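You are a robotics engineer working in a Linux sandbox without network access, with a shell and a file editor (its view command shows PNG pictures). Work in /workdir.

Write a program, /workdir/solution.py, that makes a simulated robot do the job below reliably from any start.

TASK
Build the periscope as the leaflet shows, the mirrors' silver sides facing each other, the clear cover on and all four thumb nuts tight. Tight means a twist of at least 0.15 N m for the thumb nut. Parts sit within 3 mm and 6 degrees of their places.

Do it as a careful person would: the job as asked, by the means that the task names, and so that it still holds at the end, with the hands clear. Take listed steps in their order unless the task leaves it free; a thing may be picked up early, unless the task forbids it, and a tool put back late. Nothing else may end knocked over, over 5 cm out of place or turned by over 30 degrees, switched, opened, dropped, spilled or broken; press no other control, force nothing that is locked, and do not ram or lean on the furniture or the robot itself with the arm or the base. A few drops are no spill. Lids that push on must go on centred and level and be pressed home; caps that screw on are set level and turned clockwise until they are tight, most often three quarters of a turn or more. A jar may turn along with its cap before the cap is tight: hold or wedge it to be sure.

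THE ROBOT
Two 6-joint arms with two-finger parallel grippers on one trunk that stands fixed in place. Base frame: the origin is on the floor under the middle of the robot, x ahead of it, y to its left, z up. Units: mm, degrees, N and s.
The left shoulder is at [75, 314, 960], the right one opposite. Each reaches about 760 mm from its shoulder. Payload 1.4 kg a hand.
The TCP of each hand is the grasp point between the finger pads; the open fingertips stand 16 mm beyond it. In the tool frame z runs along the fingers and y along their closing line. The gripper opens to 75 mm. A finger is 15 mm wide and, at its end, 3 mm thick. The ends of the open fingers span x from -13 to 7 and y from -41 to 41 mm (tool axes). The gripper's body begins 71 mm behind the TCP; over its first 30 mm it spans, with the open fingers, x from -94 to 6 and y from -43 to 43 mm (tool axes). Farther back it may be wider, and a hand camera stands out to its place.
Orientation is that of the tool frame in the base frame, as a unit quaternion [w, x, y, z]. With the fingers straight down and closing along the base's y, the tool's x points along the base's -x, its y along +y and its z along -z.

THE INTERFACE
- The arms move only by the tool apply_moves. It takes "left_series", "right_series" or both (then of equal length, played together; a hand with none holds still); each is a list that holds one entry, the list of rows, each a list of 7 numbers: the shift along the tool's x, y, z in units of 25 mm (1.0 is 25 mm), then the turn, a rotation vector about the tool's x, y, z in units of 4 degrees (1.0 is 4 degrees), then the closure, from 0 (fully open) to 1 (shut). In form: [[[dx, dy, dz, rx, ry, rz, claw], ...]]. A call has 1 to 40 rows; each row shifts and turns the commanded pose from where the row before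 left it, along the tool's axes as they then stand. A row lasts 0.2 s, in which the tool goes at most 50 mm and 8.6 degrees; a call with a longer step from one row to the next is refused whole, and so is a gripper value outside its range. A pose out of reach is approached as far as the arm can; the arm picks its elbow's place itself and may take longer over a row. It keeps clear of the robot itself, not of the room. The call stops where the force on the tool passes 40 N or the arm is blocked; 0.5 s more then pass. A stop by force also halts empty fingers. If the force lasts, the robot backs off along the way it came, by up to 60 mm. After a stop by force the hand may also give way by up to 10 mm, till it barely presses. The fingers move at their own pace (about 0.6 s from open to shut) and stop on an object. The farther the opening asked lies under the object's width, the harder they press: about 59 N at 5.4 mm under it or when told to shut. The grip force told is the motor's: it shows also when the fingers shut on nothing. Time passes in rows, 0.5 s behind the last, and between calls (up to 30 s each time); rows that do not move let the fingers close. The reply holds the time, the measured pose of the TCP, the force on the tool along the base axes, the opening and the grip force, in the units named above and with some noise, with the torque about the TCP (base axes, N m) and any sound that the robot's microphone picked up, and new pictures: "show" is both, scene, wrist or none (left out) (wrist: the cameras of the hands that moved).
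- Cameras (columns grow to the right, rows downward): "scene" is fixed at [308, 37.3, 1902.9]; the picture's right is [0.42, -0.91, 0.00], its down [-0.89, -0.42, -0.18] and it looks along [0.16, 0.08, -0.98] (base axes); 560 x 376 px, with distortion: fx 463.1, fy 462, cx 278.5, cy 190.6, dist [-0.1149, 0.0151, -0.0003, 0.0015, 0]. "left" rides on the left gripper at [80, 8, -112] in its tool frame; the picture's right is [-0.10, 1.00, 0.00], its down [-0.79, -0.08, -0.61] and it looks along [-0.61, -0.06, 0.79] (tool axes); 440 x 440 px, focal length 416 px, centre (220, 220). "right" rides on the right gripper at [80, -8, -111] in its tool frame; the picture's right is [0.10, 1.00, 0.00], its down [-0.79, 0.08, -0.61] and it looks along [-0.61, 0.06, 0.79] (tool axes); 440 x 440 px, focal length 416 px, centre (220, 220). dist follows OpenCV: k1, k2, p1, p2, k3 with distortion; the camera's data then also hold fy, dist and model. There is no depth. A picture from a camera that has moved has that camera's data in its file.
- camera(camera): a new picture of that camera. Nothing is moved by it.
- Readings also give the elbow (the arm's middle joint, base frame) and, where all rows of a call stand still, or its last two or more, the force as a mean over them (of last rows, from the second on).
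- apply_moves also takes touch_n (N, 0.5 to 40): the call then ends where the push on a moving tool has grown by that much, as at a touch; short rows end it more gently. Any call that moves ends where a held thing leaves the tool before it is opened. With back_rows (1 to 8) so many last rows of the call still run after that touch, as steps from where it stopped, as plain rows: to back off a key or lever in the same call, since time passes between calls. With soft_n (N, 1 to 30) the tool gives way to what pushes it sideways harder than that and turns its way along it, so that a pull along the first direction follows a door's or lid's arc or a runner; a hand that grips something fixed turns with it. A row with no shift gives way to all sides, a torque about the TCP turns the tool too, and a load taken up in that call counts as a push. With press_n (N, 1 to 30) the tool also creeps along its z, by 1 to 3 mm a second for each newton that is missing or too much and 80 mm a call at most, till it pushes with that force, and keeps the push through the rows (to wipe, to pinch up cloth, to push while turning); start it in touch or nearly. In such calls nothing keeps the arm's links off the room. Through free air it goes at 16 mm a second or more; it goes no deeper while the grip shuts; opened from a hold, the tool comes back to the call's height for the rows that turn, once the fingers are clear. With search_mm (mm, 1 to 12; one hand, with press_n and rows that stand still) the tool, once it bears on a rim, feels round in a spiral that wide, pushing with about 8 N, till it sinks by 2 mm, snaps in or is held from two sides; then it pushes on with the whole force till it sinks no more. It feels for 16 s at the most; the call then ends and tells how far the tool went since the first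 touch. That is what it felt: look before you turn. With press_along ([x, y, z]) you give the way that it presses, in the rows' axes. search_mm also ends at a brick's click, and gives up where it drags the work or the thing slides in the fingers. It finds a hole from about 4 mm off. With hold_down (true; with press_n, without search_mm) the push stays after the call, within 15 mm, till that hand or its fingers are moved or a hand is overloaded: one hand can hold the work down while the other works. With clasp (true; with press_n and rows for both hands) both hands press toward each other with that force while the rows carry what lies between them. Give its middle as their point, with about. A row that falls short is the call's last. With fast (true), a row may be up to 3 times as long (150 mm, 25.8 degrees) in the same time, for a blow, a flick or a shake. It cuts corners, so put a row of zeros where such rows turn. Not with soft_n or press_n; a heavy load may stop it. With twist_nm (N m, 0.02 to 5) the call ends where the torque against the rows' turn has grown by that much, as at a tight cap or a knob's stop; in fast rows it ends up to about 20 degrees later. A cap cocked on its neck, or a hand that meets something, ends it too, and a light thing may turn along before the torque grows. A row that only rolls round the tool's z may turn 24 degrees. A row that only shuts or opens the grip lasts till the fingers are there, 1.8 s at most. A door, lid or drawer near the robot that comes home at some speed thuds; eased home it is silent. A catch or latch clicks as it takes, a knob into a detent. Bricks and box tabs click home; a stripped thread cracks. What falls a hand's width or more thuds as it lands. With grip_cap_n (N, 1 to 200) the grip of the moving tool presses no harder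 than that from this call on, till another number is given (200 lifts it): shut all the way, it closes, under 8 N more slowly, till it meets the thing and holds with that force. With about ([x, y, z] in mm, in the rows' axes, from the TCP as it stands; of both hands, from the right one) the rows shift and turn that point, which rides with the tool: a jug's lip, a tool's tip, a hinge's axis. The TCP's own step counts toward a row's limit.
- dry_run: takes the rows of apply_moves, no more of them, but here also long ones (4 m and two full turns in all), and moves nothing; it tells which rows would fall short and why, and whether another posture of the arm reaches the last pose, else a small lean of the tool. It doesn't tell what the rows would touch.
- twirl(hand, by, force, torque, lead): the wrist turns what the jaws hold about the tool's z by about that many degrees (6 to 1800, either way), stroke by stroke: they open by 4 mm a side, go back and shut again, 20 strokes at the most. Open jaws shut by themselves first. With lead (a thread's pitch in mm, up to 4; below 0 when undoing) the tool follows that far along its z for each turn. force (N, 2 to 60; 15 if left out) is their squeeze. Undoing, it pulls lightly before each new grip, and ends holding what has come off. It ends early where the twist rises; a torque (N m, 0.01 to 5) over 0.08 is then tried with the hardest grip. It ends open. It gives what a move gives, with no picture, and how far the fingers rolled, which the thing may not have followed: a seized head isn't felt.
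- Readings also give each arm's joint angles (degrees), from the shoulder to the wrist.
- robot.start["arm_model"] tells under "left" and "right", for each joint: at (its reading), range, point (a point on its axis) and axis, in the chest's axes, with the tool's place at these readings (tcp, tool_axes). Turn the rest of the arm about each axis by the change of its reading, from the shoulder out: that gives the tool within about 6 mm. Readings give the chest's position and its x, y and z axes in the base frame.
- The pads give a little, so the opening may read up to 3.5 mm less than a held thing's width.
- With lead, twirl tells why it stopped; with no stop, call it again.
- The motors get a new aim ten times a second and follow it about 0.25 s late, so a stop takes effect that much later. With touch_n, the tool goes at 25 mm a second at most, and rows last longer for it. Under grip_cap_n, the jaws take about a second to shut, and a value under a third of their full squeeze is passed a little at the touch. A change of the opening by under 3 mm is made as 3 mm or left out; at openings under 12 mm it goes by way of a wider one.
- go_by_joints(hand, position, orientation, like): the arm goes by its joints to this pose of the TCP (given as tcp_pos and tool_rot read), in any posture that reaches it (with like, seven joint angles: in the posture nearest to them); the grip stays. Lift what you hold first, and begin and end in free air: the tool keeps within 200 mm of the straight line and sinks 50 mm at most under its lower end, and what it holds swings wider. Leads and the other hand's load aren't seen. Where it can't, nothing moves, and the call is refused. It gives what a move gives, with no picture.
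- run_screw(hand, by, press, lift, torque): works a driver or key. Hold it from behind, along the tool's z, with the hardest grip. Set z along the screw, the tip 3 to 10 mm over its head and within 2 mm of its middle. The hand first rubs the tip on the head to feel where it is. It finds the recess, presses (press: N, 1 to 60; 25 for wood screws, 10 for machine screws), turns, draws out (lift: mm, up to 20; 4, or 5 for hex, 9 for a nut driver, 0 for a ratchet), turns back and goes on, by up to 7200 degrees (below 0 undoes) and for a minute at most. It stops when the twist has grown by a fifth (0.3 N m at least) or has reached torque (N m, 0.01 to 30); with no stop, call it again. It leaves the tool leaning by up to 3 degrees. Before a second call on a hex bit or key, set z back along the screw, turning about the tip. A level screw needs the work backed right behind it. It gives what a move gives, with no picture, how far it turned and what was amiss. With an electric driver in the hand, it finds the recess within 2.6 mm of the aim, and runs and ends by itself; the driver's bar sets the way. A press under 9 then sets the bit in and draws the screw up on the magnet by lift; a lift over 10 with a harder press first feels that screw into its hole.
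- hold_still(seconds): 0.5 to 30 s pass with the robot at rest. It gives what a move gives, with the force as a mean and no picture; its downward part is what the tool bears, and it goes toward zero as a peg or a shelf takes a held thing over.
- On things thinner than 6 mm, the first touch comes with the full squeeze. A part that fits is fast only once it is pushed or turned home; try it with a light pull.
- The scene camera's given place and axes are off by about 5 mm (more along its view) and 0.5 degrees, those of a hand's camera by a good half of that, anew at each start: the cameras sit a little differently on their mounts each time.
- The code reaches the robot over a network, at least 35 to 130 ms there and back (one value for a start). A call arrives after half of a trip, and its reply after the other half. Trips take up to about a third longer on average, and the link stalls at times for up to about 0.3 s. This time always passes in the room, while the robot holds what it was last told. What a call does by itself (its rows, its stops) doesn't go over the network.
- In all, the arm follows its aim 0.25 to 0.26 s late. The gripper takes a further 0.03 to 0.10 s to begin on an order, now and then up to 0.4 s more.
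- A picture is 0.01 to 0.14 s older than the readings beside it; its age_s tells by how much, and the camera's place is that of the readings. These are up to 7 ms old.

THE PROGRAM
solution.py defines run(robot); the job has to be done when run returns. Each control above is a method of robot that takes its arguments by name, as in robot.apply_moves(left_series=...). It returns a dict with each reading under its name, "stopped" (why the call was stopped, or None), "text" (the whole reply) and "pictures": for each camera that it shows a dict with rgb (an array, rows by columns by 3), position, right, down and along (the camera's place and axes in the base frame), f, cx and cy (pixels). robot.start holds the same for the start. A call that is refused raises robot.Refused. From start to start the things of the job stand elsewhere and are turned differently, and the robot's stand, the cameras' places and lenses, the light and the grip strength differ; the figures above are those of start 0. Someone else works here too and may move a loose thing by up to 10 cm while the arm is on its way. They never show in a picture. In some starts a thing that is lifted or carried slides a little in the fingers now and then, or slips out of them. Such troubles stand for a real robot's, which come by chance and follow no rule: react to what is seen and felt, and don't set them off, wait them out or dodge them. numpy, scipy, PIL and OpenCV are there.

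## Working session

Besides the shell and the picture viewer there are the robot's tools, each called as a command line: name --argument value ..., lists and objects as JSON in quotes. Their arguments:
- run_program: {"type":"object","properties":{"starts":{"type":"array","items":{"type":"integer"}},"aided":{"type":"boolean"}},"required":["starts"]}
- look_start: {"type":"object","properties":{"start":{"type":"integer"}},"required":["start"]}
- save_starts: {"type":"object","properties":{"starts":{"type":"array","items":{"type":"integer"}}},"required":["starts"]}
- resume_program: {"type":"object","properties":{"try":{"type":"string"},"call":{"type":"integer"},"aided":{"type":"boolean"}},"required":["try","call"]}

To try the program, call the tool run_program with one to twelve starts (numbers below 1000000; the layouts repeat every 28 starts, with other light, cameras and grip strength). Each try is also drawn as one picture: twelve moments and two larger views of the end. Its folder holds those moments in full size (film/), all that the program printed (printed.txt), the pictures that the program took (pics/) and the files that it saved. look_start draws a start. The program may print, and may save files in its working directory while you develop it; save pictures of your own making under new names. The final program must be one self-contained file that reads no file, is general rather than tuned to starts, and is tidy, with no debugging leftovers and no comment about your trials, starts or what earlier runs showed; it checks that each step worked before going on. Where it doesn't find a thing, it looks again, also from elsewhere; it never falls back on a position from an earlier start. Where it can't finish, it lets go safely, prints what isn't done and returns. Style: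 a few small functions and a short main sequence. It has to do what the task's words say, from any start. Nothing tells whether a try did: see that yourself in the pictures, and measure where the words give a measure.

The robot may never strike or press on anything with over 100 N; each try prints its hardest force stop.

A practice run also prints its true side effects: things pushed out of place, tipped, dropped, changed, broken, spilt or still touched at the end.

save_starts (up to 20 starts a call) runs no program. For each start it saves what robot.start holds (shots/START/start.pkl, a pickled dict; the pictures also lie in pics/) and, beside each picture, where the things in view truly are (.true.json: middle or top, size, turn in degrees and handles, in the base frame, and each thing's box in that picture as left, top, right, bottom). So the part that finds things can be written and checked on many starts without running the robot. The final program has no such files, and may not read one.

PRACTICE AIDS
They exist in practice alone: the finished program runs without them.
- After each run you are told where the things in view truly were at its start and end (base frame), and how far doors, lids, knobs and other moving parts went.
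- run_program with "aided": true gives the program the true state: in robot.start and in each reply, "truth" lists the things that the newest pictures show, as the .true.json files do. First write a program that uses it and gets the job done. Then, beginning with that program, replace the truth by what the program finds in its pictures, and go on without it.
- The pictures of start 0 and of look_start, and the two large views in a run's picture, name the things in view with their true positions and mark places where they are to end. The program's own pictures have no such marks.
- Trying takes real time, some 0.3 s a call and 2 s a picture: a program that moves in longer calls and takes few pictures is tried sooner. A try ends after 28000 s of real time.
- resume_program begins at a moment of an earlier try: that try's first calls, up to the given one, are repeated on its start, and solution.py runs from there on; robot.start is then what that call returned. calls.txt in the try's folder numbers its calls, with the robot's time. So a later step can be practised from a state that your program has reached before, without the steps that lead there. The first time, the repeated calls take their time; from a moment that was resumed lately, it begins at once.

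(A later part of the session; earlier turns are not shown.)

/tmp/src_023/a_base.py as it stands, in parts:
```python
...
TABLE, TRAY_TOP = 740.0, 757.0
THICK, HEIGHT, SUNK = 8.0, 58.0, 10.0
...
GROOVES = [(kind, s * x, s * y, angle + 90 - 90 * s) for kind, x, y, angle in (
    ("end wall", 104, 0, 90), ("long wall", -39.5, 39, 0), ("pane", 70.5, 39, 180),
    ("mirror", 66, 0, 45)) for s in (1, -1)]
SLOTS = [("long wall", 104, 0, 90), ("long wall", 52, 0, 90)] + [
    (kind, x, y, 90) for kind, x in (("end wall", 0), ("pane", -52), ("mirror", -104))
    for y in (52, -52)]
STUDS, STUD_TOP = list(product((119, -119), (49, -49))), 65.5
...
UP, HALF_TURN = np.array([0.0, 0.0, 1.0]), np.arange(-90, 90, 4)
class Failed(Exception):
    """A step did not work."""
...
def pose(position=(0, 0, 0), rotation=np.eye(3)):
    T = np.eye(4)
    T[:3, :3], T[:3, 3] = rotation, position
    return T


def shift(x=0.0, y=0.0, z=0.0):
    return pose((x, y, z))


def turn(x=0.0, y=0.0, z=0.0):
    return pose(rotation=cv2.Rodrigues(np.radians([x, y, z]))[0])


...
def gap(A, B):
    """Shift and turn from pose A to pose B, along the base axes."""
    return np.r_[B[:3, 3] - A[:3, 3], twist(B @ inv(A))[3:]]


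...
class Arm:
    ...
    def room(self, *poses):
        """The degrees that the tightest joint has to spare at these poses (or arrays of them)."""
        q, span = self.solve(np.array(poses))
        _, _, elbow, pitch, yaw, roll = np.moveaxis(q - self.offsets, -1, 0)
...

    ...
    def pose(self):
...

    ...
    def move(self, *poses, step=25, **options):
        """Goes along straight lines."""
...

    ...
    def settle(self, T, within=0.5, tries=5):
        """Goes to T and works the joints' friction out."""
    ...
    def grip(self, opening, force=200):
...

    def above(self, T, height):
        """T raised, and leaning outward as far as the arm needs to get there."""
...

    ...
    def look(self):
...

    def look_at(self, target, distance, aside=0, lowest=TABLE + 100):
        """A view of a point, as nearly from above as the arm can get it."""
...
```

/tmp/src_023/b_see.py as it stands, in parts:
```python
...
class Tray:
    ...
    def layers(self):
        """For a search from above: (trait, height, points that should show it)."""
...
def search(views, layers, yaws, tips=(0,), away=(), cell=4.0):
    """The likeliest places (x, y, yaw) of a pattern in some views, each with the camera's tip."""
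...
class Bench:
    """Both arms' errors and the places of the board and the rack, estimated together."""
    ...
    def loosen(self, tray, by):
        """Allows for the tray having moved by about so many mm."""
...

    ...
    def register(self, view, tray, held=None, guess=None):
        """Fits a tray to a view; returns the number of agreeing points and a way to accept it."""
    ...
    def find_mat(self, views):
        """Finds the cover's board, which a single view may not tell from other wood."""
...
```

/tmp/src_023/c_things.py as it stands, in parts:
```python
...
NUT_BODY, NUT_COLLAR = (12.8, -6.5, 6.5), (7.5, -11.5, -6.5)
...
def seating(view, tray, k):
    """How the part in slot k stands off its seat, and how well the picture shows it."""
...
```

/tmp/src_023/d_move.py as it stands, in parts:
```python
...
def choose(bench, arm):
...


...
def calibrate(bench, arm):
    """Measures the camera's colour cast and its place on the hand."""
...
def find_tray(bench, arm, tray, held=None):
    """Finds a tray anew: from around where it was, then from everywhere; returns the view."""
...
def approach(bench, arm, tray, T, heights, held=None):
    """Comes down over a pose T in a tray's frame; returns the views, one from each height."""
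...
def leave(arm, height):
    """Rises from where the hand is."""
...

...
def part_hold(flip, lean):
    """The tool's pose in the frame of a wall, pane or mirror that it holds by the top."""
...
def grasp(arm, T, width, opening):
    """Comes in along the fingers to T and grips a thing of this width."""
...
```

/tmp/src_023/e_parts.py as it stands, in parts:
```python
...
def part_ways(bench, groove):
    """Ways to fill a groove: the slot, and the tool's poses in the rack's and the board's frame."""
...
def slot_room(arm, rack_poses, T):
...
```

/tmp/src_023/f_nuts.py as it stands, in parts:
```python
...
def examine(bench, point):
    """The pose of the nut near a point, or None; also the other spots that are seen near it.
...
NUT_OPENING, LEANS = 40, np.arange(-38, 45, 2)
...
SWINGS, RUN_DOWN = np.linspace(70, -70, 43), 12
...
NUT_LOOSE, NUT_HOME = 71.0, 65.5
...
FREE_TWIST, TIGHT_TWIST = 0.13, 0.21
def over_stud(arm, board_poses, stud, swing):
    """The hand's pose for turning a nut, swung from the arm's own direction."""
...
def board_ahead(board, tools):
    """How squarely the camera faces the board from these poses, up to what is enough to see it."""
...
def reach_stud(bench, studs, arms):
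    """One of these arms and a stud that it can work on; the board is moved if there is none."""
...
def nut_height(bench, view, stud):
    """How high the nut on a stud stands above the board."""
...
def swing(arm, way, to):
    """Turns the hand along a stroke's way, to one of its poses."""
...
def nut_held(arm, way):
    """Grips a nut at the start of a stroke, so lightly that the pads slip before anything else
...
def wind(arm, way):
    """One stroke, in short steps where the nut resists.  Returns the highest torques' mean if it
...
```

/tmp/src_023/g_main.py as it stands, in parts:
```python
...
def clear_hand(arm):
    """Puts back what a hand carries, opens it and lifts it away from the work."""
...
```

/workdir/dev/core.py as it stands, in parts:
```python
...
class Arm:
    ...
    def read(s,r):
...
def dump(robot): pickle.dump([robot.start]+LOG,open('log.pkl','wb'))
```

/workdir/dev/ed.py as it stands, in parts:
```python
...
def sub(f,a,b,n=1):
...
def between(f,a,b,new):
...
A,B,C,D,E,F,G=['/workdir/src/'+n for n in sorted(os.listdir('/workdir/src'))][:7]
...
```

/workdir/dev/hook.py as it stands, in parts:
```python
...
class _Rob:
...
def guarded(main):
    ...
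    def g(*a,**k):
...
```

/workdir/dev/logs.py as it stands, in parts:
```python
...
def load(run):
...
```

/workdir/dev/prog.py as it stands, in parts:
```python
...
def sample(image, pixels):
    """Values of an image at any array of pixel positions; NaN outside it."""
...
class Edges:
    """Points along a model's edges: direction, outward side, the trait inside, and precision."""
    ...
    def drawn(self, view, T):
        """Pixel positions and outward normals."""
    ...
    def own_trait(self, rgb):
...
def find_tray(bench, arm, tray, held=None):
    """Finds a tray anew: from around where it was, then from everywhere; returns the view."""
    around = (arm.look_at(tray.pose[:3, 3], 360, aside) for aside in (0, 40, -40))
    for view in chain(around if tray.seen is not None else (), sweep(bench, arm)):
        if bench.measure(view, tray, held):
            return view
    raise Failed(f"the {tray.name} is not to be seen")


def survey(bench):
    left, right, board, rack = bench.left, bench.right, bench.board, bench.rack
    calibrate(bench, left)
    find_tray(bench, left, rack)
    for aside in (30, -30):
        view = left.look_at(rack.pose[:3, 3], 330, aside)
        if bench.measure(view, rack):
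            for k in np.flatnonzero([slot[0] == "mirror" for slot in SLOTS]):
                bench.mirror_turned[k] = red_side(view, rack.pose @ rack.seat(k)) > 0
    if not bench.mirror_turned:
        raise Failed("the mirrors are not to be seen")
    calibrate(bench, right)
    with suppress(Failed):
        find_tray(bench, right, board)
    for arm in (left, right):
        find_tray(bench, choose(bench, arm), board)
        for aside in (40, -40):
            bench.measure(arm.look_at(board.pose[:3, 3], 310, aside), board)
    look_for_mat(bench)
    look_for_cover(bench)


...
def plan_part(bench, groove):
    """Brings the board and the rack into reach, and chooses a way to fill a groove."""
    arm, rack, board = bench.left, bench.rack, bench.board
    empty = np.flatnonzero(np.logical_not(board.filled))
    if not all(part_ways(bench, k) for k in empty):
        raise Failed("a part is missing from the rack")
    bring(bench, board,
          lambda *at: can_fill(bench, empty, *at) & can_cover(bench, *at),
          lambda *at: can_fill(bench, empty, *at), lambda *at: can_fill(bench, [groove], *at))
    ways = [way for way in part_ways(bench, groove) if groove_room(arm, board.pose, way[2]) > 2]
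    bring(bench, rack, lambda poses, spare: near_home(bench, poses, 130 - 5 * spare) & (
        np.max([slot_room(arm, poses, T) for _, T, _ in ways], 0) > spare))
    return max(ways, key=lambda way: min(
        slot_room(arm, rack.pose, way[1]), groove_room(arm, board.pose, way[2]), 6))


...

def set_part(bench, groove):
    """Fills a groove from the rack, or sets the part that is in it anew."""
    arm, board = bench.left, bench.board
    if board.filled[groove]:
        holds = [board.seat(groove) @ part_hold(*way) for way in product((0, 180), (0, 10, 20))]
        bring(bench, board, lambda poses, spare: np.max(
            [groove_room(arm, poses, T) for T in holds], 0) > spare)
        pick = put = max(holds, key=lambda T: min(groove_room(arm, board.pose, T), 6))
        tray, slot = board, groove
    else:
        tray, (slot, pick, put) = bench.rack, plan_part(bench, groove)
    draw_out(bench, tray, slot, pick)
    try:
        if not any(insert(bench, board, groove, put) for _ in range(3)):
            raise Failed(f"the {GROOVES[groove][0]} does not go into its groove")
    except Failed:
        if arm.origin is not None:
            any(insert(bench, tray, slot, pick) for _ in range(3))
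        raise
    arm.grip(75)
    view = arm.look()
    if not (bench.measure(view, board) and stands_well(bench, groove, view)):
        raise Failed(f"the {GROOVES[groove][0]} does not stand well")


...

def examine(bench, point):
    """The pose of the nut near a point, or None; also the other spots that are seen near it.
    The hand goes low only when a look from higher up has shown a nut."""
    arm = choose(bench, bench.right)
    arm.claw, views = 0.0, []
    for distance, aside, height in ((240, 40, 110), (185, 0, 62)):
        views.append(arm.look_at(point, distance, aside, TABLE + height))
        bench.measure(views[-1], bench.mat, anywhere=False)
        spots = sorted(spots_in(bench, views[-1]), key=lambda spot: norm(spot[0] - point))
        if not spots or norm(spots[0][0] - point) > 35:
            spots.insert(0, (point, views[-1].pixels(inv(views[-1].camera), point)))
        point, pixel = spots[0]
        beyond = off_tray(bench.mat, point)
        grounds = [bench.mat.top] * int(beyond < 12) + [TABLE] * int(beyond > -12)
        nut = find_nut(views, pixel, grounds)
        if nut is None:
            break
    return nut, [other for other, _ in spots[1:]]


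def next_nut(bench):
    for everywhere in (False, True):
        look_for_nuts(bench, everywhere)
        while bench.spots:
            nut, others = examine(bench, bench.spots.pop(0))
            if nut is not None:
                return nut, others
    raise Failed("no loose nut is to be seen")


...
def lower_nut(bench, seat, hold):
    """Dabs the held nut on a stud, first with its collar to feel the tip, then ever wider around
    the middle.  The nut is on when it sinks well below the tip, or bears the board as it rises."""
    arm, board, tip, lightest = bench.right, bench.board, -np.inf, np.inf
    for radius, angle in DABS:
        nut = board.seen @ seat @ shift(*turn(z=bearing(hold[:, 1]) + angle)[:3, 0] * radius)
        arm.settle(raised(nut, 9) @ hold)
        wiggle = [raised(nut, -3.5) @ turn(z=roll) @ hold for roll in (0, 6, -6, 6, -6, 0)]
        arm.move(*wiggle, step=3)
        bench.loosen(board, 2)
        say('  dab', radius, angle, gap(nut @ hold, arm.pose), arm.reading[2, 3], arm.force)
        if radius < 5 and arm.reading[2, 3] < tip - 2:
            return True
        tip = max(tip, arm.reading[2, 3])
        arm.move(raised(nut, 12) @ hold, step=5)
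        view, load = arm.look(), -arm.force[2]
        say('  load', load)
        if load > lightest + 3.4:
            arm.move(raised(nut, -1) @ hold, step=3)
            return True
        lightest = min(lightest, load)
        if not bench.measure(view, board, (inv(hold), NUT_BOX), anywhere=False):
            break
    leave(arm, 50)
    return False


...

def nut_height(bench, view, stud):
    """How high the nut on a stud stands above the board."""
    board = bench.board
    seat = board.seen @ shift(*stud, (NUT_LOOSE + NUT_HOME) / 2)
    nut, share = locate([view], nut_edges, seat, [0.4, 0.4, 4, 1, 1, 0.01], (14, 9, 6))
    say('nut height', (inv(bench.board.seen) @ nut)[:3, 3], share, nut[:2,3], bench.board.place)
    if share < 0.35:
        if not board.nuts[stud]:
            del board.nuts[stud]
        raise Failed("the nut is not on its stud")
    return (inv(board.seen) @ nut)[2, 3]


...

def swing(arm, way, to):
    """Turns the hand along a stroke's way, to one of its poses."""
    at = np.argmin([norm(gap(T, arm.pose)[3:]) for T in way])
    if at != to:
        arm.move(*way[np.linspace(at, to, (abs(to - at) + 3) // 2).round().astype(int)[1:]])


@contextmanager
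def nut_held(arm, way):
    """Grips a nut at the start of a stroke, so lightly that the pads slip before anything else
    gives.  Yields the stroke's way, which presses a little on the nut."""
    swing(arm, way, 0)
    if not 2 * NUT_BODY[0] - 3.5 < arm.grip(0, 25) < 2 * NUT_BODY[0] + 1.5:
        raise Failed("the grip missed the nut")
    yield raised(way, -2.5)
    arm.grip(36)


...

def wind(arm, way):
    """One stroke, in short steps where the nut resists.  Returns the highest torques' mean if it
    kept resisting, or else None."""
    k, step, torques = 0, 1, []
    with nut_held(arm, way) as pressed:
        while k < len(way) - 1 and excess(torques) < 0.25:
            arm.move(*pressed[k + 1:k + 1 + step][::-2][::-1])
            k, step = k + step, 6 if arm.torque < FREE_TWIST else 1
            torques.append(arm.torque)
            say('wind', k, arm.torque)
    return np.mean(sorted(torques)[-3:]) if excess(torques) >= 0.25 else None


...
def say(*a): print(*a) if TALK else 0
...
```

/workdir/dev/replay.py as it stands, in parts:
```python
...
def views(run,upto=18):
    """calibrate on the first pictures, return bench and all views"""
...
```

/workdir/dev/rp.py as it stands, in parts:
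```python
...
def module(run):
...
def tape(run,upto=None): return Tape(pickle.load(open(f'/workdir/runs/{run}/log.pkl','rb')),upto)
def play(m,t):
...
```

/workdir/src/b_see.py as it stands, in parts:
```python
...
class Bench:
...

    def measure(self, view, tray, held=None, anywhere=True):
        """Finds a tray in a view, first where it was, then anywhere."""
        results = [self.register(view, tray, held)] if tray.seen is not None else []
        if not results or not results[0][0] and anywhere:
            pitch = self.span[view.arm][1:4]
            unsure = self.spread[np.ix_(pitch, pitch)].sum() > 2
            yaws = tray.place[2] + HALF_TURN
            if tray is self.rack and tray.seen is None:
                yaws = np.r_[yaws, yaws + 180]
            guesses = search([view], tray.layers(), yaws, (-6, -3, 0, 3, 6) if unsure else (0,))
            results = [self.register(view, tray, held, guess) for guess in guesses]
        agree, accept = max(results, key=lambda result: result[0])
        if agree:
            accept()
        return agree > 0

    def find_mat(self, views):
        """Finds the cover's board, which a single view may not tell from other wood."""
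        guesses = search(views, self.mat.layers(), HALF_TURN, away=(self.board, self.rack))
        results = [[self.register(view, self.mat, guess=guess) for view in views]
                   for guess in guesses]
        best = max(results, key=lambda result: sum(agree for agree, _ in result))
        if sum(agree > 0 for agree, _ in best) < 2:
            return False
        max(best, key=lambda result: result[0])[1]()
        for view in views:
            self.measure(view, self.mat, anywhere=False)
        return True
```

```bash
cd /workdir; grep -l "left the tool" runs/*/dbg.txt; for r in runs/*/; do [ -f $r/calls2.txt ] && grep -B3 "left the tool" $r/calls2.txt | cut -c1-175 | sed "s|^|${r:5} |"; done
```

```text
runs/009_start7/dbg.txt
runs/016_start1/dbg.txt
runs/017_start10/dbg.txt
runs/020_start82/dbg.txt
runs/023_start115/dbg.txt
runs/023_start116/dbg.txt
009_start7/ 33 31.6 apply_moves r {} [425.3, -396.5, 764.3] F [2.6, -3.3, 24.6] M [0.52, -0.21, -0.01] op 44.5 0.0  
009_start7/ 34 32.5 apply_moves r {} [425.1, -396.4, 764.0] F [1.3, -3.7, 24.7] M [0.54, -0.2, 0.0] op 44.5 0.0  
009_start7/ 35 33.6 apply_moves r {'grip_cap_n': 200} [426.0, -394.4, 763.8] F [0.8, -3.6, 24.0] M [0.34, 0.05, 0.04] op 24.5 51.0  
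009_start7/ 36 35.0 apply_moves r {} [425.9, -398.0, 861.2] F [0.1, 0.5, -0.4] M [0.01, -0.04, 0.01] op 0.0 38.9 stopped in row 5 (right hand): the held thing left the tool; the commanded
009_start7/ --
009_start7/ 67 82.7 apply_moves r {'grip_cap_n': 200} [463.1, -110.8, 837.4] F [-1.0, 0.4, -0.1] M [-0.01, 0.01, 0.02] op 36.0 0.1  
009_start7/ 68 87.8 apply_moves r {} [465.7, -109.6, 838.6] F [5.0, 2.5, -0.3] M [0.03, 0.05, -0.08] op 36.0 0.1  
009_start7/ 69 90.7 apply_moves r {'grip_cap_n': 25} [465.8, -109.9, 839.3] F [-4.4, -2.4, 0.5] M [0.04, -0.03, 0.0] op 5.1 26.2  
009_start7/ 70 92.2 apply_moves r {'twist_nm': 0.25} [466.5, -108.7, 840.6] F [0.0, 0.2, 0.1] M [0.0, -0.03, -0.01] op 0.0 0.2 stopped in row 4 (right hand): the held thing left the tool;
016_start1/ 614 759.7 apply_moves r {} [398.9, -391.2, 778.0] F [2.2, -2.8, -2.3] M [-0.01, -0.03, 0.0] op 24.3 54.8  
016_start1/ 615 761.3 apply_moves r {} [399.9, -393.2, 837.0] F [3.2, -2.5, -1.6] M [-0.03, 0.01, 0.01] op 24.3 55.1  
016_start1/ 616 767.3 apply_moves r {} [406.9, -181.1, 829.2] F [2.9, 2.3, -1.4] M [0.06, 0.07, -0.03] op 24.1 55.3  
016_start1/ 617 768.8 apply_moves r {} [407.3, -180.6, 789.0] F [0.0, 0.4, 2.1] M [-0.01, 0.04, 0.0] op 0.0 41.8 stopped in row 6 (right hand): the held thing left the tool; the commanded
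017_start10/ 1393 2144.1 apply_moves r {} [396.0, -167.6, 836.1] F [0.4, 0.1, 0.8] M [0.01, 0.04, 0.06] op 39.8 0.2  
017_start10/ 1394 2144.9 apply_moves r {} [396.5, -167.7, 836.3] F [-1.7, -1.4, 0.6] M [0.03, 0.04, 0.03] op 39.8 0.1  
017_start10/ 1395 2146.6 apply_moves r {'grip_cap_n': 25} [396.8, -167.2, 836.3] F [0.0, 0.1, 0.6] M [0.02, -0.03, -0.05] op 24.5 25.7  
017_start10/ 1396 2152.3 apply_moves r {'twist_nm': 0.2} [397.1, -172.5, 830.2] F [-1.1, -0.2, 0.2] M [-0.01, -0.03, -0.01] op 0.0 41.0 stopped in row 21 (right hand): the held thing left 
020_start82/ 503 644.9 apply_moves r {} [492.3, -264.3, 777.5] F [-1.3, -0.8, -0.3] M [0.0, 0.05, -0.01] op 50.4 0.1  
020_start82/ 504 646.2 apply_moves r {'grip_cap_n': 200} [493.9, -264.3, 779.3] F [5.8, 0.6, 2.9] M [-0.02, 0.39, -0.01] op 21.7 57.8  
020_start82/ 505 647.2 apply_moves r {} [493.8, -264.3, 789.2] F [4.7, 0.9, -3.4] M [-0.03, -0.01, 0.05] op 21.7 58.1  
020_start82/ 506 648.4 apply_moves r {} [495.1, -265.2, 862.6] F [0.2, 0.3, -2.3] M [-0.04, -0.03, 0.02] op 0.0 44.8 stopped in row 4 (right hand): the held thing left the tool; the comman
023_start115/ 1464 2223.7 apply_moves r {} [432.8, -186.5, 832.3] F [1.4, -0.4, 4.4] M [0.17, 0.05, 0.24] op 24.9 24.6  
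023_start115/ 1465 2224.5 apply_moves r {} [433.6, -186.0, 832.1] F [5.2, 0.7, 4.7] M [-0.01, 0.1, 0.11] op 24.4 22.0  
023_start115/ 1466 2226.3 apply_moves r {} [432.5, -187.6, 831.6] F [5.5, -1.1, 2.3] M [0.04, 0.06, -0.03] op 22.4 23.8  
023_start115/ 1467 2227.7 apply_moves r {} [433.1, -188.2, 829.3] F [-0.9, -1.8, 0.4] M [-0.02, 0.01, 0.04] op 2.9 0.7 stopped in row 3 (right hand): the held thing left the tool; the comma
023_start116/ 249 345.7 apply_moves l {} [448.9, 183.6, 801.7] F [-0.9, -0.2, 1.0] M [0.0, 0.04, 0.04] op 29.7 0.1  
023_start116/ 250 346.9 apply_moves l {'grip_cap_n': 200} [449.0, 183.5, 801.8] F [0.2, -0.2, 1.5] M [0.02, 0.03, 0.0] op 7.2 50.6  
023_start116/ 251 347.9 apply_moves l {} [449.5, 183.6, 810.4] F [-0.8, -0.5, -1.2] M [-0.01, -0.02, 0.02] op 7.2 50.7  
023_start116/ 252 349.2 apply_moves l {} [451.2, 183.5, 883.9] F [0.8, -0.5, -2.2] M [0.02, -0.05, 0.03] op 0.0 38.7 stopped in row 5 (left hand): the held thing left the tool; the commande
```

```bash
cd /workdir/dev; cat > r7.py <<'E'
"""collect find_nut inputs from replays"""
from rp import *
for run in sys.argv[1:]:
    m=module(run);t=tape(run);f0=m.find_nut;D=[]
    def find_nut(views,pixel,grounds):
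        o=f0(views,pixel,grounds)
        D.append(dict(run=run,i=t.i,views=[dict(camera=v.camera,rgb=v.rgb.astype(np.float16),mask=np.isnan(v.clear[...,0]),f=v.f,centre=v.centre) for v in views],pixel=pixel,grounds=grounds,out=o));return o
    m.find_nut=find_nut
    try: play(m,t)
    except AssertionError as e: print('diverged',run,e)
    pickle.dump(D,open(f'/tmp/fn_{run}.pkl','wb'));print(run,len(D),sum(d['out'] is None for d in D))
E
(OMP_NUM_THREADS=1 python r7.py 023_start137 023_start112 023_start114 023_start115 022_start73 022_start76 022_start80 > /tmp/a.txt 2>&1 &
OMP_NUM_THREADS=1 python r7.py 023_start128 023_start130 023_start101 022_start64 022_start68 022_start106 > /tmp/b.txt 2>&1; wait); cat /tmp/a.txt /tmp/b.txt; cat build.py; cat ed.py; cat res.sh
```

```text
fit_nut: no loose nut is to be seen
fit_nut: no loose nut is to be seen
nut 3: 0.34 N m at the wrist
nut 2: 0.31 N m at the wrist
nut 4: 0.28 N m at the wrist
nut 3: 0.31 N m at the wrist
nut 4: 0.34 N m at the wrist
nut 1: 0.33 N m at the wrist
nut 2: 0.31 N m at the wrist
nut 1: 0.30 N m at the wrist
The periscope is built.
023_start137 30 16
nut 1: 0.31 N m at the wrist
nut 2: 0.26 N m at the wrist
nut 1: 0.30 N m at the wrist
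nut 2: 0.29 N m at the wrist
nut 4: 0.28 N m at the wrist
nut 3: 0.28 N m at the wrist
nut 4: 0.28 N m at the wrist
nut 3: 0.29 N m at the wrist
The periscope is built.
023_start112 16 0
nut 3: 0.27 N m at the wrist
nut 2: 0.29 N m at the wrist
nut 4: 0.30 N m at the wrist
nut 3: 0.34 N m at the wrist
nut 4: 0.31 N m at the wrist
nut 1: 0.29 N m at the wrist
nut 2: 0.34 N m at the wrist
nut 1: 0.29 N m at the wrist
The periscope is built.
023_start114 16 0
nut 3: 0.27 N m at the wrist
tighten_nut: the nut does not go down, or the board has moved
tighten_nut: the nut does not go down, or the board has moved
nut 2: 0.28 N m at the wrist
nut 1: 0.30 N m at the wrist
nut 2: 0.33 N m at the wrist
nut 1: 0.27 N m at the wrist
nut 4: 0.30 N m at the wrist
tighten_nut: the nut does not go down, or the board has moved
tighten_nut: the nut is not on its stud
tighten_nut: the nut is not on its stud
tighten_nut: the nut is not on its stud
tighten_nut: the nut is not on its stud
Not done: tightening the thumb nuts.
023_start115 10 0
fit_nut: no loose nut is to be seen
fit_nut: no loose nut is to be seen
fit_nut: no loose nut is to be seen
fit_nut: no loose nut is to be seen
fit_nut: no loose nut is to be seen
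Not done: thumb nut 4; tightening the thumb nuts.
022_start73 33 11
nut 3: 0.27 N m at the wrist
nut 2: 0.29 N m at the wrist
nut 4: 0.29 N m at the wrist
nut 3: 0.30 N m at the wrist
nut 4: 0.33 N m at the wrist
nut 1: 0.27 N m at the wrist
nut 2: 0.31 N m at the wrist
nut 1: 0.27 N m at the wrist
The periscope is built.
022_start76 10 0
nut 3: 0.27 N m at the wrist
nut 2: 0.29 N m at the wrist
nut 4: 0.29 N m at the wrist
nut 3: 0.29 N m at the wrist
nut 4: 0.28 N m at the wrist
nut 1: 0.29 N m at the wrist
nut 2: 0.29 N m at the wrist
nut 1: 0.29 N m at the wrist
The periscope is built.
022_start80 16 1
nut 4: 0.29 N m at the wrist
nut 1: 0.27 N m at the wrist
nut 3: 0.32 N m at the wrist
nut 4: 0.29 N m at the wrist
nut 3: 0.31 N m at the wrist
nut 2: 0.28 N m at the wrist
nut 1: 0.28 N m at the wrist
nut 2: 0.32 N m at the wrist
The periscope is built.
023_start128 12 0
nut 1: 0.28 N m at the wrist
nut 4: 0.28 N m at the wrist
nut 2: 0.28 N m at the wrist
nut 1: 0.29 N m at the wrist
nut 3: 0.28 N m at the wrist
nut 4: 0.27 N m at the wrist
nut 3: 0.30 N m at the wrist
nut 2: 0.33 N m at the wrist
The periscope is built.
023_start130 18 0
nut 1: 0.28 N m at the wrist
nut 4: 0.29 N m at the wrist
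nut 2: 0.30 N m at the wrist
nut 1: 0.30 N m at the wrist
tighten_nut: the nut does not go down, or the board has moved
nut 3: 0.28 N m at the wrist
nut 4: 0.27 N m at the wrist
nut 3: 0.31 N m at the wrist
nut 2: 0.32 N m at the wrist
The periscope is built.
023_start101 10 0
nut 1: 0.29 N m at the wrist
nut 3: 0.29 N m at the wrist
nut 4: 0.29 N m at the wrist
nut 4: 0.32 N m at the wrist
nut 3: 0.31 N m at the wrist
nut 2: 0.30 N m at the wrist
nut 1: 0.28 N m at the wrist
nut 2: 0.31 N m at the wrist
The periscope is built.
022_start64 14 0
nut 1: 0.29 N m at the wrist
nut 4: 0.27 N m at the wrist
nut 2: 0.28 N m at the wrist
nut 1: 0.34 N m at the wrist
nut 3: 0.30 N m at the wrist
nut 4: 0.28 N m at the wrist
nut 3: 0.30 N m at the wrist
nut 2: 0.30 N m at the wrist
The periscope is built.
022_start68 17 0
nut 4: 0.31 N m at the wrist
nut 1: 0.26 N m at the wrist
nut 3: 0.27 N m at the wrist
nut 4: 0.32 N m at the wrist
nut 3: 0.31 N m at the wrist
nut 2: 0.29 N m at the wrist
nut 1: 0.28 N m at the wrist
nut 2: 0.31 N m at the wrist
The periscope is built.
022_start106 12 0
import sys,glob,re
src=''.join(open(f).read() for f in sorted(glob.glob('/workdir/src/*.py')))
open('/workdir/dev/prog.py','w').write(src+'\ndef say(*a): print(*a) if TALK else 0\nTALK=1\ndef show(*a): pass\n')
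if len(sys.argv)>1:
    src+='\n\n'+open('/workdir/dev/hook.py').read()
    for f in sys.argv[1:]:
        if f!='dev': src+='\n\n'+open(f).read()
else:
    src=''.join(l for l in src.splitlines(True) if not re.match(r'\s*(say|show|keep)\(',l) and not l.rstrip().endswith('# dev'))
open('/workdir/solution.py','w').write(src)
import os
def sub(f,a,b,n=1):
    s=open(f).read(); assert a in s,(f,a); open(f,'w').write(s.replace(a,b,n))
def between(f,a,b,new):
    s=open(f).read(); i=s.index(a); j=s.index(b,i+1) if b else len(s); open(f,'w').write(s[:i]+new+s[j:])
A,B,C,D,E,F,G=['/workdir/src/'+n for n in sorted(os.listdir('/workdir/src'))][:7]
H='/workdir/dev/hook.py'
#!/bin/bash
# res.sh RUN CALL COUNT
printf "STATE='/workdir/runs/$1/state_%04d.pkl';COUNT=$3\n" $2 > /workdir/dev/e6p.py
python /workdir/dev/build.py /workdir/dev/e6p.py /workdir/dev/${4:-e6}.py
```

```bash
cd /workdir/dev; cat > r8.py <<'E'
import sys,glob,pickle,numpy as np
import prog as m
from prog import *
np.set_printoptions(precision=1,suppress=True,linewidth=200)
class V(View):
    camera=None
    def __init__(s,d):
        s.camera=d['camera'];s.rgb=d['rgb'].astype(np.float32);s.clear=s.rgb.copy();s.clear[d['mask']]=np.nan;s.f=d['f'];s.centre=d['centre']
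CAP=float(sys.argv[1])
def best_shift(self, view, T, reach):
    at, normal = self.drawn(view, T)
    trials = np.array(list(product(np.arange(-reach, reach + 0.1, 2), repeat=2)))
    at=at[:, None] + trials;step = normal[:, None] * 2.5
    inside, outside = (self.own_trait(sample(view.clear, at + s)) for s in (-step, step))
    score = np.nan_to_num(np.clip(inside - outside, -0.5, CAP)).sum(0)
    return trials[(score * (1 - norm(trials, axis=1) / 100)).argmax()]
Edges.best_shift=best_shift
l0=m.locate;S=[]
def locate(*a,**k):
    o=l0(*a,**k);S.append(o[1]);return o
m.locate=locate;R=[]
for f in sorted(glob.glob('/tmp/fn_*.pkl')):
    for d in pickle.load(open(f,'rb')):
        S.clear();T=find_nut([V(v) for v in d['views']],d['pixel'],d['grounds'])
        R.append((d['run'],d['i'],len(d['views']),max(S),T,d['out']))
pickle.dump(R,open(f'/tmp/fnres_{sys.argv[1]}.pkl','wb'))
E
time (OMP_NUM_THREADS=1 python r8.py 1.5 & OMP_NUM_THREADS=1 python r8.py 4; wait); python - <<'E'
import pickle,numpy as np
np.set_printoptions(precision=1,suppress=True,linewidth=200)
A=pickle.load(open('/tmp/fnres_1.5.pkl','rb'));B=pickle.load(open('/tmp/fnres_4.pkl','rb'))
for a,b in zip(A,B):
    diff=(a[4] is None)!=(b[4] is None) or (a[4] is not None and (np.linalg.norm(a[4][:3,3]-b[4][:3,3])>1.5 or a[4][:3,2]@b[4][:3,2]<.98))
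    if diff or abs(a[3]-b[3])>.06 or a[4] is None: print(a[:3],'%.2f %.2f'%(a[3],b[3]),*[None if T is None else (T[:3,3],T[:3,2]) for T in (a[4],b[4])])
print(np.percentile([a[3] for a in A if a[4] is not None],[0,5,25,50]),np.percentile([a[3]*10 for a in B if a[4] is not None],[0,5,25,50]))
E
```

```text
('022_start73', 934, 1) 0.61 0.50 None None
('022_start73', 994, 1) 0.61 0.61 None None
('022_start73', 1003, 1) 0.44 0.44 None None
('022_start73', 1028, 1) 0.59 0.59 None None
('022_start73', 1037, 1) 0.47 0.44 None None
('022_start73', 1094, 1) 0.57 0.57 None None
('022_start73', 1122, 1) 0.58 0.58 None None
('022_start73', 1131, 1) 0.48 0.48 None None
('022_start73', 1185, 1) 0.64 0.62 None None
('022_start73', 1219, 1) 0.59 0.59 None None
('022_start73', 1282, 1) 0.61 0.61 None None
('022_start73', 1316, 1) 0.55 0.55 None None
('022_start73', 1325, 1) 0.46 0.46 None None
('022_start73', 1379, 1) 0.63 0.57 None None
('022_start80', 959, 1) 0.49 0.49 None None
('023_start137', 958, 1) 0.64 0.60 None None
('023_start137', 961, 1) 0.28 0.28 None None
('023_start137', 965, 1) 0.55 0.52 None None
('023_start137', 968, 1) 0.51 0.50 None None
('023_start137', 971, 1) 0.54 0.54 None None
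('023_start137', 1019, 1) 0.32 0.32 None None
('023_start137', 1022, 1) 0.62 0.64 None None
('023_start137', 1044, 1) 0.63 0.69 None (array([ 652.8, -329. ,  752.3]), array([ 0.8, -0.6,  0. ]))
('023_start137', 1047, 1) 0.56 0.56 None None
('023_start137', 1050, 1) 0.34 0.35 None None
('023_start137', 1053, 1) 0.52 0.52 None None
('023_start137', 1098, 1) 0.66 0.66 (array([ 643.1, -332.1,  753. ]), array([-0.6,  0.8,  0. ])) None
('023_start137', 1101, 1) 0.32 0.32 None None
('023_start137', 1104, 1) 0.43 0.43 None None
('023_start137', 1107, 1) 0.60 0.60 None None
('023_start137', 1129, 1) 0.69 0.93 (array([ 643.8, -331.5,  752.3]), array([-0.8,  0.7, -0. ])) (array([ 654.3, -327.6,  751.2]), array([ 0.8, -0.6,  0. ]))
[0.7 0.8 1.  1. ] [ 6.7  8.1  9.8 10. ]
real	2m13.649s
user	4m6.516s
sys	0m17.200s
```

```bash
cd /workdir/dev; cat > r9.py <<'E'
import sys,glob,pickle,numpy as np
from prog import *
D=pickle.load(open('/tmp/fn_023_start137.pkl','rb'));d=[d for d in D if d['i']==958][0]
rgb=d['views'][0]['rgb'].astype(np.float32);x,y=d['pixel']
c=np.uint8(np.clip(rgb[y-35:y+45,x-40:x+40],0,255))[:,:,::-1];c=cv2.resize(c,None,fx=8,fy=8,interpolation=cv2.INTER_NEAREST);cv2.circle(c,(324,284),4,(0,0,255),-1)
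cv2.imwrite('../v/a.png',c)
print(rgb[y-25:y+45:3,x].astype(int).tolist())
E
python r9.py
```

```text
[[187, 155, 110], [60, 49, 35], [54, 51, 44], [47, 47, 41], [41, 37, 34], [38, 38, 32], [29, 25, 20], [36, 32, 27], [39, 40, 32], [51, 50, 44], [42, 42, 37], [40, 37, 35], [56, 55, 52], [56, 56, 54], [66, 62, 57], [77, 72, 65], [62, 57, 59], [91, 84, 79], [96, 93, 84], [69, 66, 62], [242, 228, 201], [216, 195, 167], [206, 188, 159], [211, 196, 168]]
```

View /workdir/v/a.png

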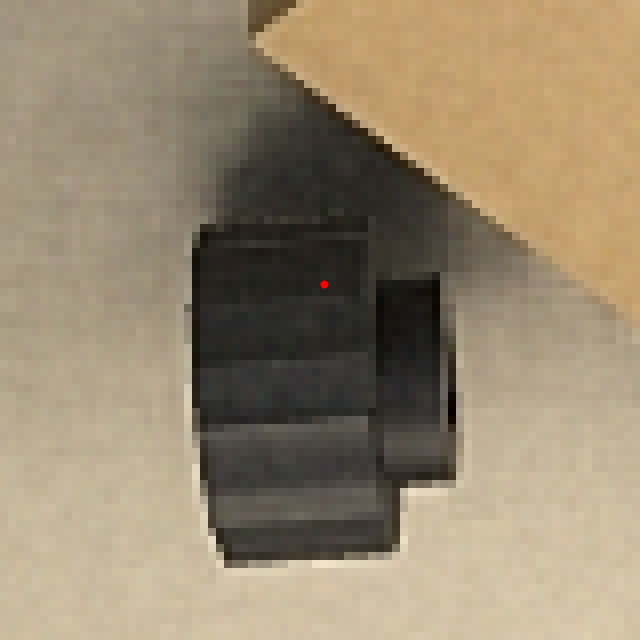

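```bash
cd /workdir/dev; cat > r10.py <<'E'
"""direct fit against search; false locks; seating of empty slots"""
from rp import *
import io,contextlib,time
for run in sys.argv[1:]:
    m=module(run);t=tape(run);m0=m.Bench.measure;D=[]
    def both(s,view,tray,held):
        d=s.register(view,tray,held)[0]
        gs=m.search([view],tray.layers(),tray.place[2]+m.HALF_TURN,(0,))
        rs=[(s.register(view,tray,held,g)[0],g[0]) for g in gs]
        return d,max(rs,key=lambda r:r[0])
    def measure(s,view,tray,held=None,anywhere=True):
        who=sys._getframe(1).f_code.co_name
        if anywhere and tray.seen is not None and who!='watch_nut':
            t0=time.time();d,(b,g)=both(s,view,tray,held);dt=time.time()-t0
        else: d=None
        o=m0(s,view,tray,held,anywhere)
        if d is not None:
            extra=[]
            if o and who=='find_tray' and tray.covered:
                keep=tray.place.copy();sp=s.spread.copy()
                for by in (14,30):
                    tray.place[:2]=keep[:2]+by*m.turn(z=keep[2])[:2,0];s.loosen(tray,10)
                    dd,(bb,gg)=both(s,view,tray,held);extra.append((dd,bb,np.round(np.linalg.norm(gg[:2]-keep[:2]))));tray.place[:]=keep;s.spread[:]=sp
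            D.append((t.i,who,tray.name,tray.covered,d,b,round(float(np.linalg.norm(g[:2]-tray.place[:2]))),round(dt,1),extra))
        return o
    m.Bench.measure=measure
    with contextlib.redirect_stdout(io.StringIO()):
        try: play(m,t)
        except AssertionError as e: D.append(('diverged',e))
    pickle.dump(D,open(f'/tmp/ms_{run}.pkl','wb'))
E
(OMP_NUM_THREADS=1 python r10.py 023_start137 023_start112 023_start114 023_start115  > /tmp/a.txt 2>&1 &
OMP_NUM_THREADS=1 python r10.py 023_start128 023_start130 023_start101 022_start64  > /tmp/b.txt 2>&1; wait); cat /tmp/a.txt /tmp/b.txt; python - <<'E'
import pickle,glob,collections
C=collections.Counter()
for f in sorted(glob.glob('/tmp/ms_*.pkl')):
    for d in pickle.load(open(f,'rb')):
        C[d[1]]+=1
        if d[4]==0 or d[5]>1.1*d[4] or d[8]: print(f[8:-4],d)
print(C)
E
```

```text
022_start64 (646, 'find_tray', 'board', True, 225, 226, 3, 1.3, [(225, 224, np.float64(3.0)), (99, 224, np.float64(3.0))])
022_start64 (967, 'find_tray', 'board', True, 211, 212, 6, 1.3, [(212, 211, np.float64(6.0)), (0, 211, np.float64(6.0))])
022_start64 (985, 'find_tray', 'board', True, 204, 204, 2, 1.3, [(202, 203, np.float64(4.0)), (100, 203, np.float64(4.0))])
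023_start101 (615, 'find_tray', 'board', True, 222, 223, 3, 1.2, [(221, 222, np.float64(3.0)), (100, 222, np.float64(3.0))])
023_start101 (907, 'find_tray', 'board', True, 193, 193, 5, 1.3, [(192, 0, np.float64(6.0)), (100, 0, np.float64(6.0))])
023_start112 (523, 'find_tray', 'board', True, 195, 194, 4, 1.2, [(195, 193, np.float64(4.0)), (116, 193, np.float64(4.0))])
023_start112 (828, 'find_tray', 'board', True, 261, 259, 2, 1.2, [(260, 259, np.float64(2.0)), (133, 259, np.float64(2.0))])
023_start112 (850, 'find_tray', 'board', True, 243, 244, 1, 1.2, [(242, 243, np.float64(1.0)), (121, 243, np.float64(1.0))])
023_start112 (1394, 'find_tray', 'board', True, 188, 0, 9, 1.2, [(188, 0, np.float64(9.0)), (0, 0, np.float64(9.0))])
023_start114 (720, 'find_tray', 'board', True, 200, 199, 2, 1.3, [(197, 201, np.float64(2.0)), (91, 201, np.float64(2.0))])
023_start115 (712, 'find_tray', 'board', True, 219, 219, 1, 1.2, [(218, 218, np.float64(1.0)), (109, 218, np.float64(1.0))])
023_start115 (1109, 'find_tray', 'board', True, 205, 206, 4, 1.3, [(206, 207, np.float64(4.0)), (0, 207, np.float64(4.0))])
023_start115 (1119, 'find_tray', 'board', True, 203, 205, 3, 1.2, [(204, 205, np.float64(3.0)), (0, 205, np.float64(3.0))])
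023_start115 (1154, 'find_tray', 'board', True, 210, 0, 7, 1.2, [(206, 0, np.float64(7.0)), (0, 0, np.float64(7.0))])
023_start128 (691, 'find_tray', 'board', True, 230, 231, 4, 1.2, [(230, 230, np.float64(4.0)), (108, 230, np.float64(4.0))])
023_start128 (1001, 'find_tray', 'board', True, 225, 225, 2, 1.2, [(226, 225, np.float64(2.0)), (104, 225, np.float64(2.0))])
023_start128 (1023, 'find_tray', 'board', True, 216, 216, 1, 1.2, [(216, 216, np.float64(1.0)), (96, 216, np.float64(1.0))])
023_start130 (598, 'find_tray', 'board', True, 219, 218, 4, 1.3, [(218, 218, np.float64(4.0)), (116, 218, np.float64(4.0))])
023_start130 (938, 'find_tray', 'board', True, 195, 195, 5, 1.2, [(195, 0, np.float64(3.0)), (0, 0, np.float64(3.0))])
023_start137 (628, 'find_tray', 'board', True, 211, 213, 8, 1.3, [(214, 0, np.float64(8.0)), (110, 0, np.float64(8.0))])
023_start137 (939, 'find_tray', 'board', True, 234, 233, 3, 1.2, [(234, 233, np.float64(6.0)), (99, 233, np.float64(6.0))])
Counter({'set_part': 64, 'find_tray': 58, 'survey': 48, 'fit_cover': 8})
```

```bash
cd /workdir/dev; cat > r11.py <<'E'
from rp import *
import io,contextlib,time
run=sys.argv[1];W=list(map(int,sys.argv[2:]))
m=module(run);t=tape(run,max(W)+1);m0=m.Bench.measure;f0=m.fit;last=[]
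def fit(*a,**k):
    o=f0(*a,**k);last[:]=o[2:];return o
m.fit=fit
def measure(s,view,tray,held=None,anywhere=True):
    o=m0(s,view,tray,held,anywhere)
    if t.i in W:
        gs=m.search([view],tray.layers(),tray.place[2]+m.HALF_TURN,(0,))
        for g in gs:
            r=s.register(view,tray,held,g)[0];print(t.i,g[0]-tray.place,r,last)
    return o
m.Bench.measure=measure
play(m,t)
E
OMP_NUM_THREADS=1 python r11.py 023_start112 1394 | grep -v nut & OMP_NUM_THREADS=1 python r11.py 023_start137 628 | grep -v nut; wait;  OMP_NUM_THREADS=1 python r11.py 023_start130 938 | grep -v nut
```

```text
628 [-5.86  4.83 -6.  ] 0 [65, 301]
628 [-5.86  4.83  6.  ] 0 [56, 329]
628 [-5.86  4.83 18.  ] 0 [20, 381]
628 [ -1.86   4.83 -18.  ] 0 [48, 304]
628 [-9.86  4.83 30.  ] 0 [22, 355]
628 [-13.86 -11.17 -30.  ] 0 [39, 383]
1394 [-5.7   7.45 -6.  ] 0 [61, 268]
1394 [-5.7   3.45  6.  ] 0 [51, 280]
1394 [-9.7   3.45 18.  ] 0 [22, 303]
1394 [ -1.7    3.45 -18.  ] 0 [28, 280]
1394 [-9.7   3.45 30.  ] 0 [18, 307]
1394 [ -1.7    3.45 -30.  ] 0 [17, 333]
938 [0.09 3.35 6.  ] 0 [37, 301]
938 [ -3.91   3.35 -10.  ] 0 [38, 284]
938 [-3.91  3.35 18.  ] 0 [21, 309]
938 [  0.09   3.35 -22.  ] 0 [21, 241]
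938 [-7.91  3.35 30.  ] 0 [18, 315]
938 [-11.91  -8.65 -30.  ] 0 [24, 364]
```

```bash
cd /workdir/dev; PYTHONPATH=. python - <<'E'
from ed import *
between(B,"    def measure(self, view, tray, held=None, anywhere=True):","    def find_mat(",'''    def measure(self, view, tray, held=None, anywhere=False):
        """Finds a tray in a view: near where it was, or anywhere that fits clearly better."""
        agree, accept = (0, None) if tray.seen is None else self.register(view, tray, held)
        if anywhere:
            pitch = self.span[view.arm][1:4]
            unsure = self.spread[np.ix_(pitch, pitch)].sum() > 2
            yaws = tray.place[2] + HALF_TURN
            if tray is self.rack and tray.seen is None:
                yaws = np.r_[yaws, yaws + 180]
            guesses = search([view], tray.layers(), yaws, (-6, -3, 0, 3, 6) if unsure else (0,))
            guesses += [(guesses[0][0] + [0, 0, yaw], guesses[0][1]) for yaw in (4, -4, 8, -8)]
            results = [self.register(view, tray, held, guess) for guess in guesses]
            agree, accept = max([(1.2 * agree, accept), *results], key=lambda result: result[0])
        if agree:
            accept()
        return agree > 0

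''')
for f in (B,C,D,E,F):
    s=open(f).read().replace(", anywhere=False):\n        \"\"\"Finds a tray in","@@KEEP").replace(", anywhere=False","").replace("@@KEEP",", anywhere=False):\n        \"\"\"Finds a tray in");open(f,'w').write(s)
sub(D,"        if bench.measure(view, tray, held):\n            return view","        if bench.measure(view, tray, held, anywhere=True):\n            return view")
sub(D,"if bench.measure(view, rack):","if bench.measure(view, rack, anywhere=True):")
sub(D,"310, aside), board)","310, aside), board, anywhere=True)")
sub(D,"""            if not bench.measure(views[-1], tray, held) or norm(
                    gap(before, tray.pose @ T)[:3]) > 12:
""","""            found = bench.measure(views[-1], tray, held)
            if not found or norm(gap(before, tray.pose @ T)[:3]) > 12:
""")
# nuts
sub(F,"def examine(bench, point):","def examine(bench, point, aside=40):")
sub(F,"""    for distance, aside, height in ((240, 40, 110), (185, 0, 62)):
        views.append(arm.look_at(point, distance, aside, TABLE + height))
""","""    for lookout in ((240, aside, TABLE + 110), (185, 0, TABLE + 62)):
        views.append(arm.look_at(point, *lookout))
""")
sub(F,"for everywhere in (False, True):","for everywhere, aside in ((False, 40), (False, -30), (True, 5)):")
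sub(F,"examine(bench, bench.spots.pop(0))","examine(bench, bench.spots.pop(0), aside)")
between(F,"def nut_height(","def swing(",'''def nut_height(board, view, stud):
    """How high the nut on a stud stands above the board; None if it is not seen there."""
    seat = board.seen @ shift(*stud, (NUT_LOOSE + NUT_HOME) / 2)
    nut, share = locate([view], nut_edges, seat, [0.4, 0.4, 4, 1, 1, 0.01], (14, 9, 6))
    say('nut height', (inv(board.seen) @ nut)[:3, 3], share, nut[:2,3], board.place)
    if share < 0.35 and not board.nuts[stud]:
        del board.nuts[stud]
    return (inv(board.seen) @ nut)[2, 3] if share >= 0.35 else None


def watch_nut(bench, arm, stud):
    """Brings a hand around the nut on a stud.  Yields the nut's height and the way of a stroke,
    after a new look each time."""
    def strokes(board_pose):
        return np.array([over_stud(arm, board_pose, stud, swing) for swing in SWINGS])

    board, way = bench.board, None
    choose(bench, arm).claw = 1 - NUT_OPENING / 75
    lookout = board_ahead(board, strokes(board.pose)).argmax()
    *_, view = approach(bench, arm, board, inv(board.pose) @ strokes(board.pose)[lookout], (45, 15))
    for _ in range(12):
        fresh, height = strokes(board.seen), nut_height(board, view, stud)
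        if height is None or norm(gap(arm.pose, fresh[lookout])[:2]) > 12 or arm.room(*fresh) < 0:
            break
        if way is None or norm(gap(way[0], fresh[0])[:2]) > 3.5:
            way = fresh
            swing(arm, way, 0)
            arm.settle(way[0])
        yield height, way
        bench.loosen(board, 3)
        swing(arm, way, lookout)
        view = arm.look()
        if not bench.measure(view, board):
            break
    leave(arm, 90)
    arm.claw = 0.0
    find_tray(bench, arm, board)
    raise Failed("the nut is not in sight on its stud, or does not go down")


''')
sub(F,"def nut_held(arm, way):","def nut_held(arm, way, force=25):")
sub(F,"arm.grip(0, 25)","arm.grip(0, force)")
between(F,"def wind(",None,'''def wind(arm, way, torques):
    """One stroke, in short steps where the nut resists; adds the wrist's torques to a list.
    The grip is firmer if the pads have slipped before."""
    k, step = 0, 1
    with nut_held(arm, way, 30 if excess(torques) > 0.05 else 25) as pressed:
        while k < len(way) - 1 and excess(torques) < 0.25 and arm.opening > 2 * NUT_BODY[0] - 2.5:
            arm.move(*pressed[k + 1:k + 1 + step][::-2][::-1])
            k, step = k + step, 6 if arm.torque < FREE_TWIST else 1
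            torques.append(arm.torque)
            say('wind', k, arm.torque, arm.opening)


def excess(torques):
    """By how much the latest torques, taken together, have passed that of a tight nut."""
    return sum(max(torque - TIGHT_TWIST, 0) for torque in torques[-30:])


def tighten_nut(bench):
    """Each nut is tightened twice, as its neighbour's tightening may ease it."""
    times, torques = bench.tightened, []
    due = [(x, y) for x, y in STUDS if times[x, y] <= min(times[x, -y], 1)]
    arm, stud = reach_stud(bench, due, (bench.left, bench.right))
    for height, way in watch_nut(bench, arm, stud):
        wind(arm, way, torques)
        if excess(torques) >= 0.25 and height < NUT_LOOSE - 1.5:
            break
    print(f"nut {STUDS.index(stud) + 1}: {np.mean(sorted(torques)[-3:]):.2f} N m at the wrist")
    times[stud] += 1
    bench.loosen(bench.board, 8)
    leave(arm, 60)
''')
# lost parts
sub(E,"""    if not all(part_ways(bench, k) for k in empty):
        raise Failed("a part is missing from the rack")
""","")
sub(E,'''def set_part(bench, groove):
    """Fills a groove from the rack, or sets the part that is in it anew."""
    arm, board = bench.left, bench.board
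''','''def find_lost_part(bench, groove):
    """Looks whether a part that left the fingers has dropped into a slot or into its groove."""
    arm, kind = choose(bench, bench.left), GROOVES[groove][0]
    places = [(bench.rack, k) for k, slot in enumerate(SLOTS) if slot[0] == kind]
    for (tray, k), aside in product([*places, (bench.board, groove)], (40, -40)):
        if not tray.filled[k]:
            view = arm.look_at((tray.pose @ tray.seat(k))[:3, 3], 270, aside)
            if bench.measure(view, tray, anywhere=True) and seating(view, tray, k)[1] > 0.5:
                tray.filled[k] = True
                return
    raise Failed(f"the {kind} has fallen and does not stand where it could be taken again")


def set_part(bench, groove):
    """Fills a groove from the rack, or sets the part that is in it anew."""
    arm, board = bench.left, bench.board
    if sum(bench.rack.filled) + sum(board.filled) < len(SLOTS):
        find_lost_part(bench, groove)
''')
E
grep -n "anywhere" ../src/*.py | cut -c1-150; cat e6.py
cat > e8.py <<'E'
def main(robot):
    bench=Bench(robot);arm=bench.left;rack=bench.rack
    calibrate(bench,arm);find_tray(bench,arm,rack)
    for aside in (30,-30): bench.measure(arm.look_at(rack.pose[:3,3],330,aside),rack,anywhere=True)
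    for k,h in zip((1,2,3,4,5,6,7,0),(45,25,70,35,60,45,85,20)):
        T=max([rack.seat(k)@part_hold(f,l) for f in (0,180) for l in (0,10)],key=lambda T:min(slot_room(arm,rack.pose,T),6))
        try:
            arm.claw=.4;approach(bench,arm,rack,T,(100,35));grasp(arm,rack.seen@T,THICK,30);rack.filled[k]=False
            o=arm.pose;arm.move(arm.above(o,12),step=8);leave(arm,h-12);say('at',gap(o,arm.pose))
            arm.grip(10);arm.grip(20);leave(arm,110-h);arm.grip(75)
            for aside in (40,-40):
                view=arm.look_at((rack.pose@rack.seat(k))[:3,3],270,aside)
                ok=bench.measure(view,rack,anywhere=True);off,share=seating(view,rack,k);print(k,h,ok,off,round(share,2))
                if ok and share>.5: rack.filled[k]=True
        except Failed as e: print(k,e);clear_hand(arm)
run=guarded(main)
E
cd ..; python dev/build.py dev/e8.py
```

```text
../src/b_see.py:453:    def measure(self, view, tray, held=None, anywhere=False):
../src/b_see.py:454:        """Finds a tray in a view: near where it was, or anywhere that fits clearly better."""
../src/b_see.py:456:        if anywhere:
../src/d_move.py:43:        if bench.measure(view, tray, held, anywhere=True):
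../src/d_move.py:54:        if bench.measure(view, rack, anywhere=True):
../src/d_move.py:65:            bench.measure(arm.look_at(board.pose[:3, 3], 310, aside), board, anywhere=True)
../src/e_parts.py:126:            if bench.measure(view, tray, anywhere=True) and seating(view, tray, k)[1] > 0.5:
def main(robot):
    bench, steps = restore(robot, STATE)
    for _ in range(COUNT):
        if not steps or not attempt(bench, *steps[0][1:]): break
        say('DONE', steps.pop(0)[0]); keep(bench, steps)
run=guarded(main)
```

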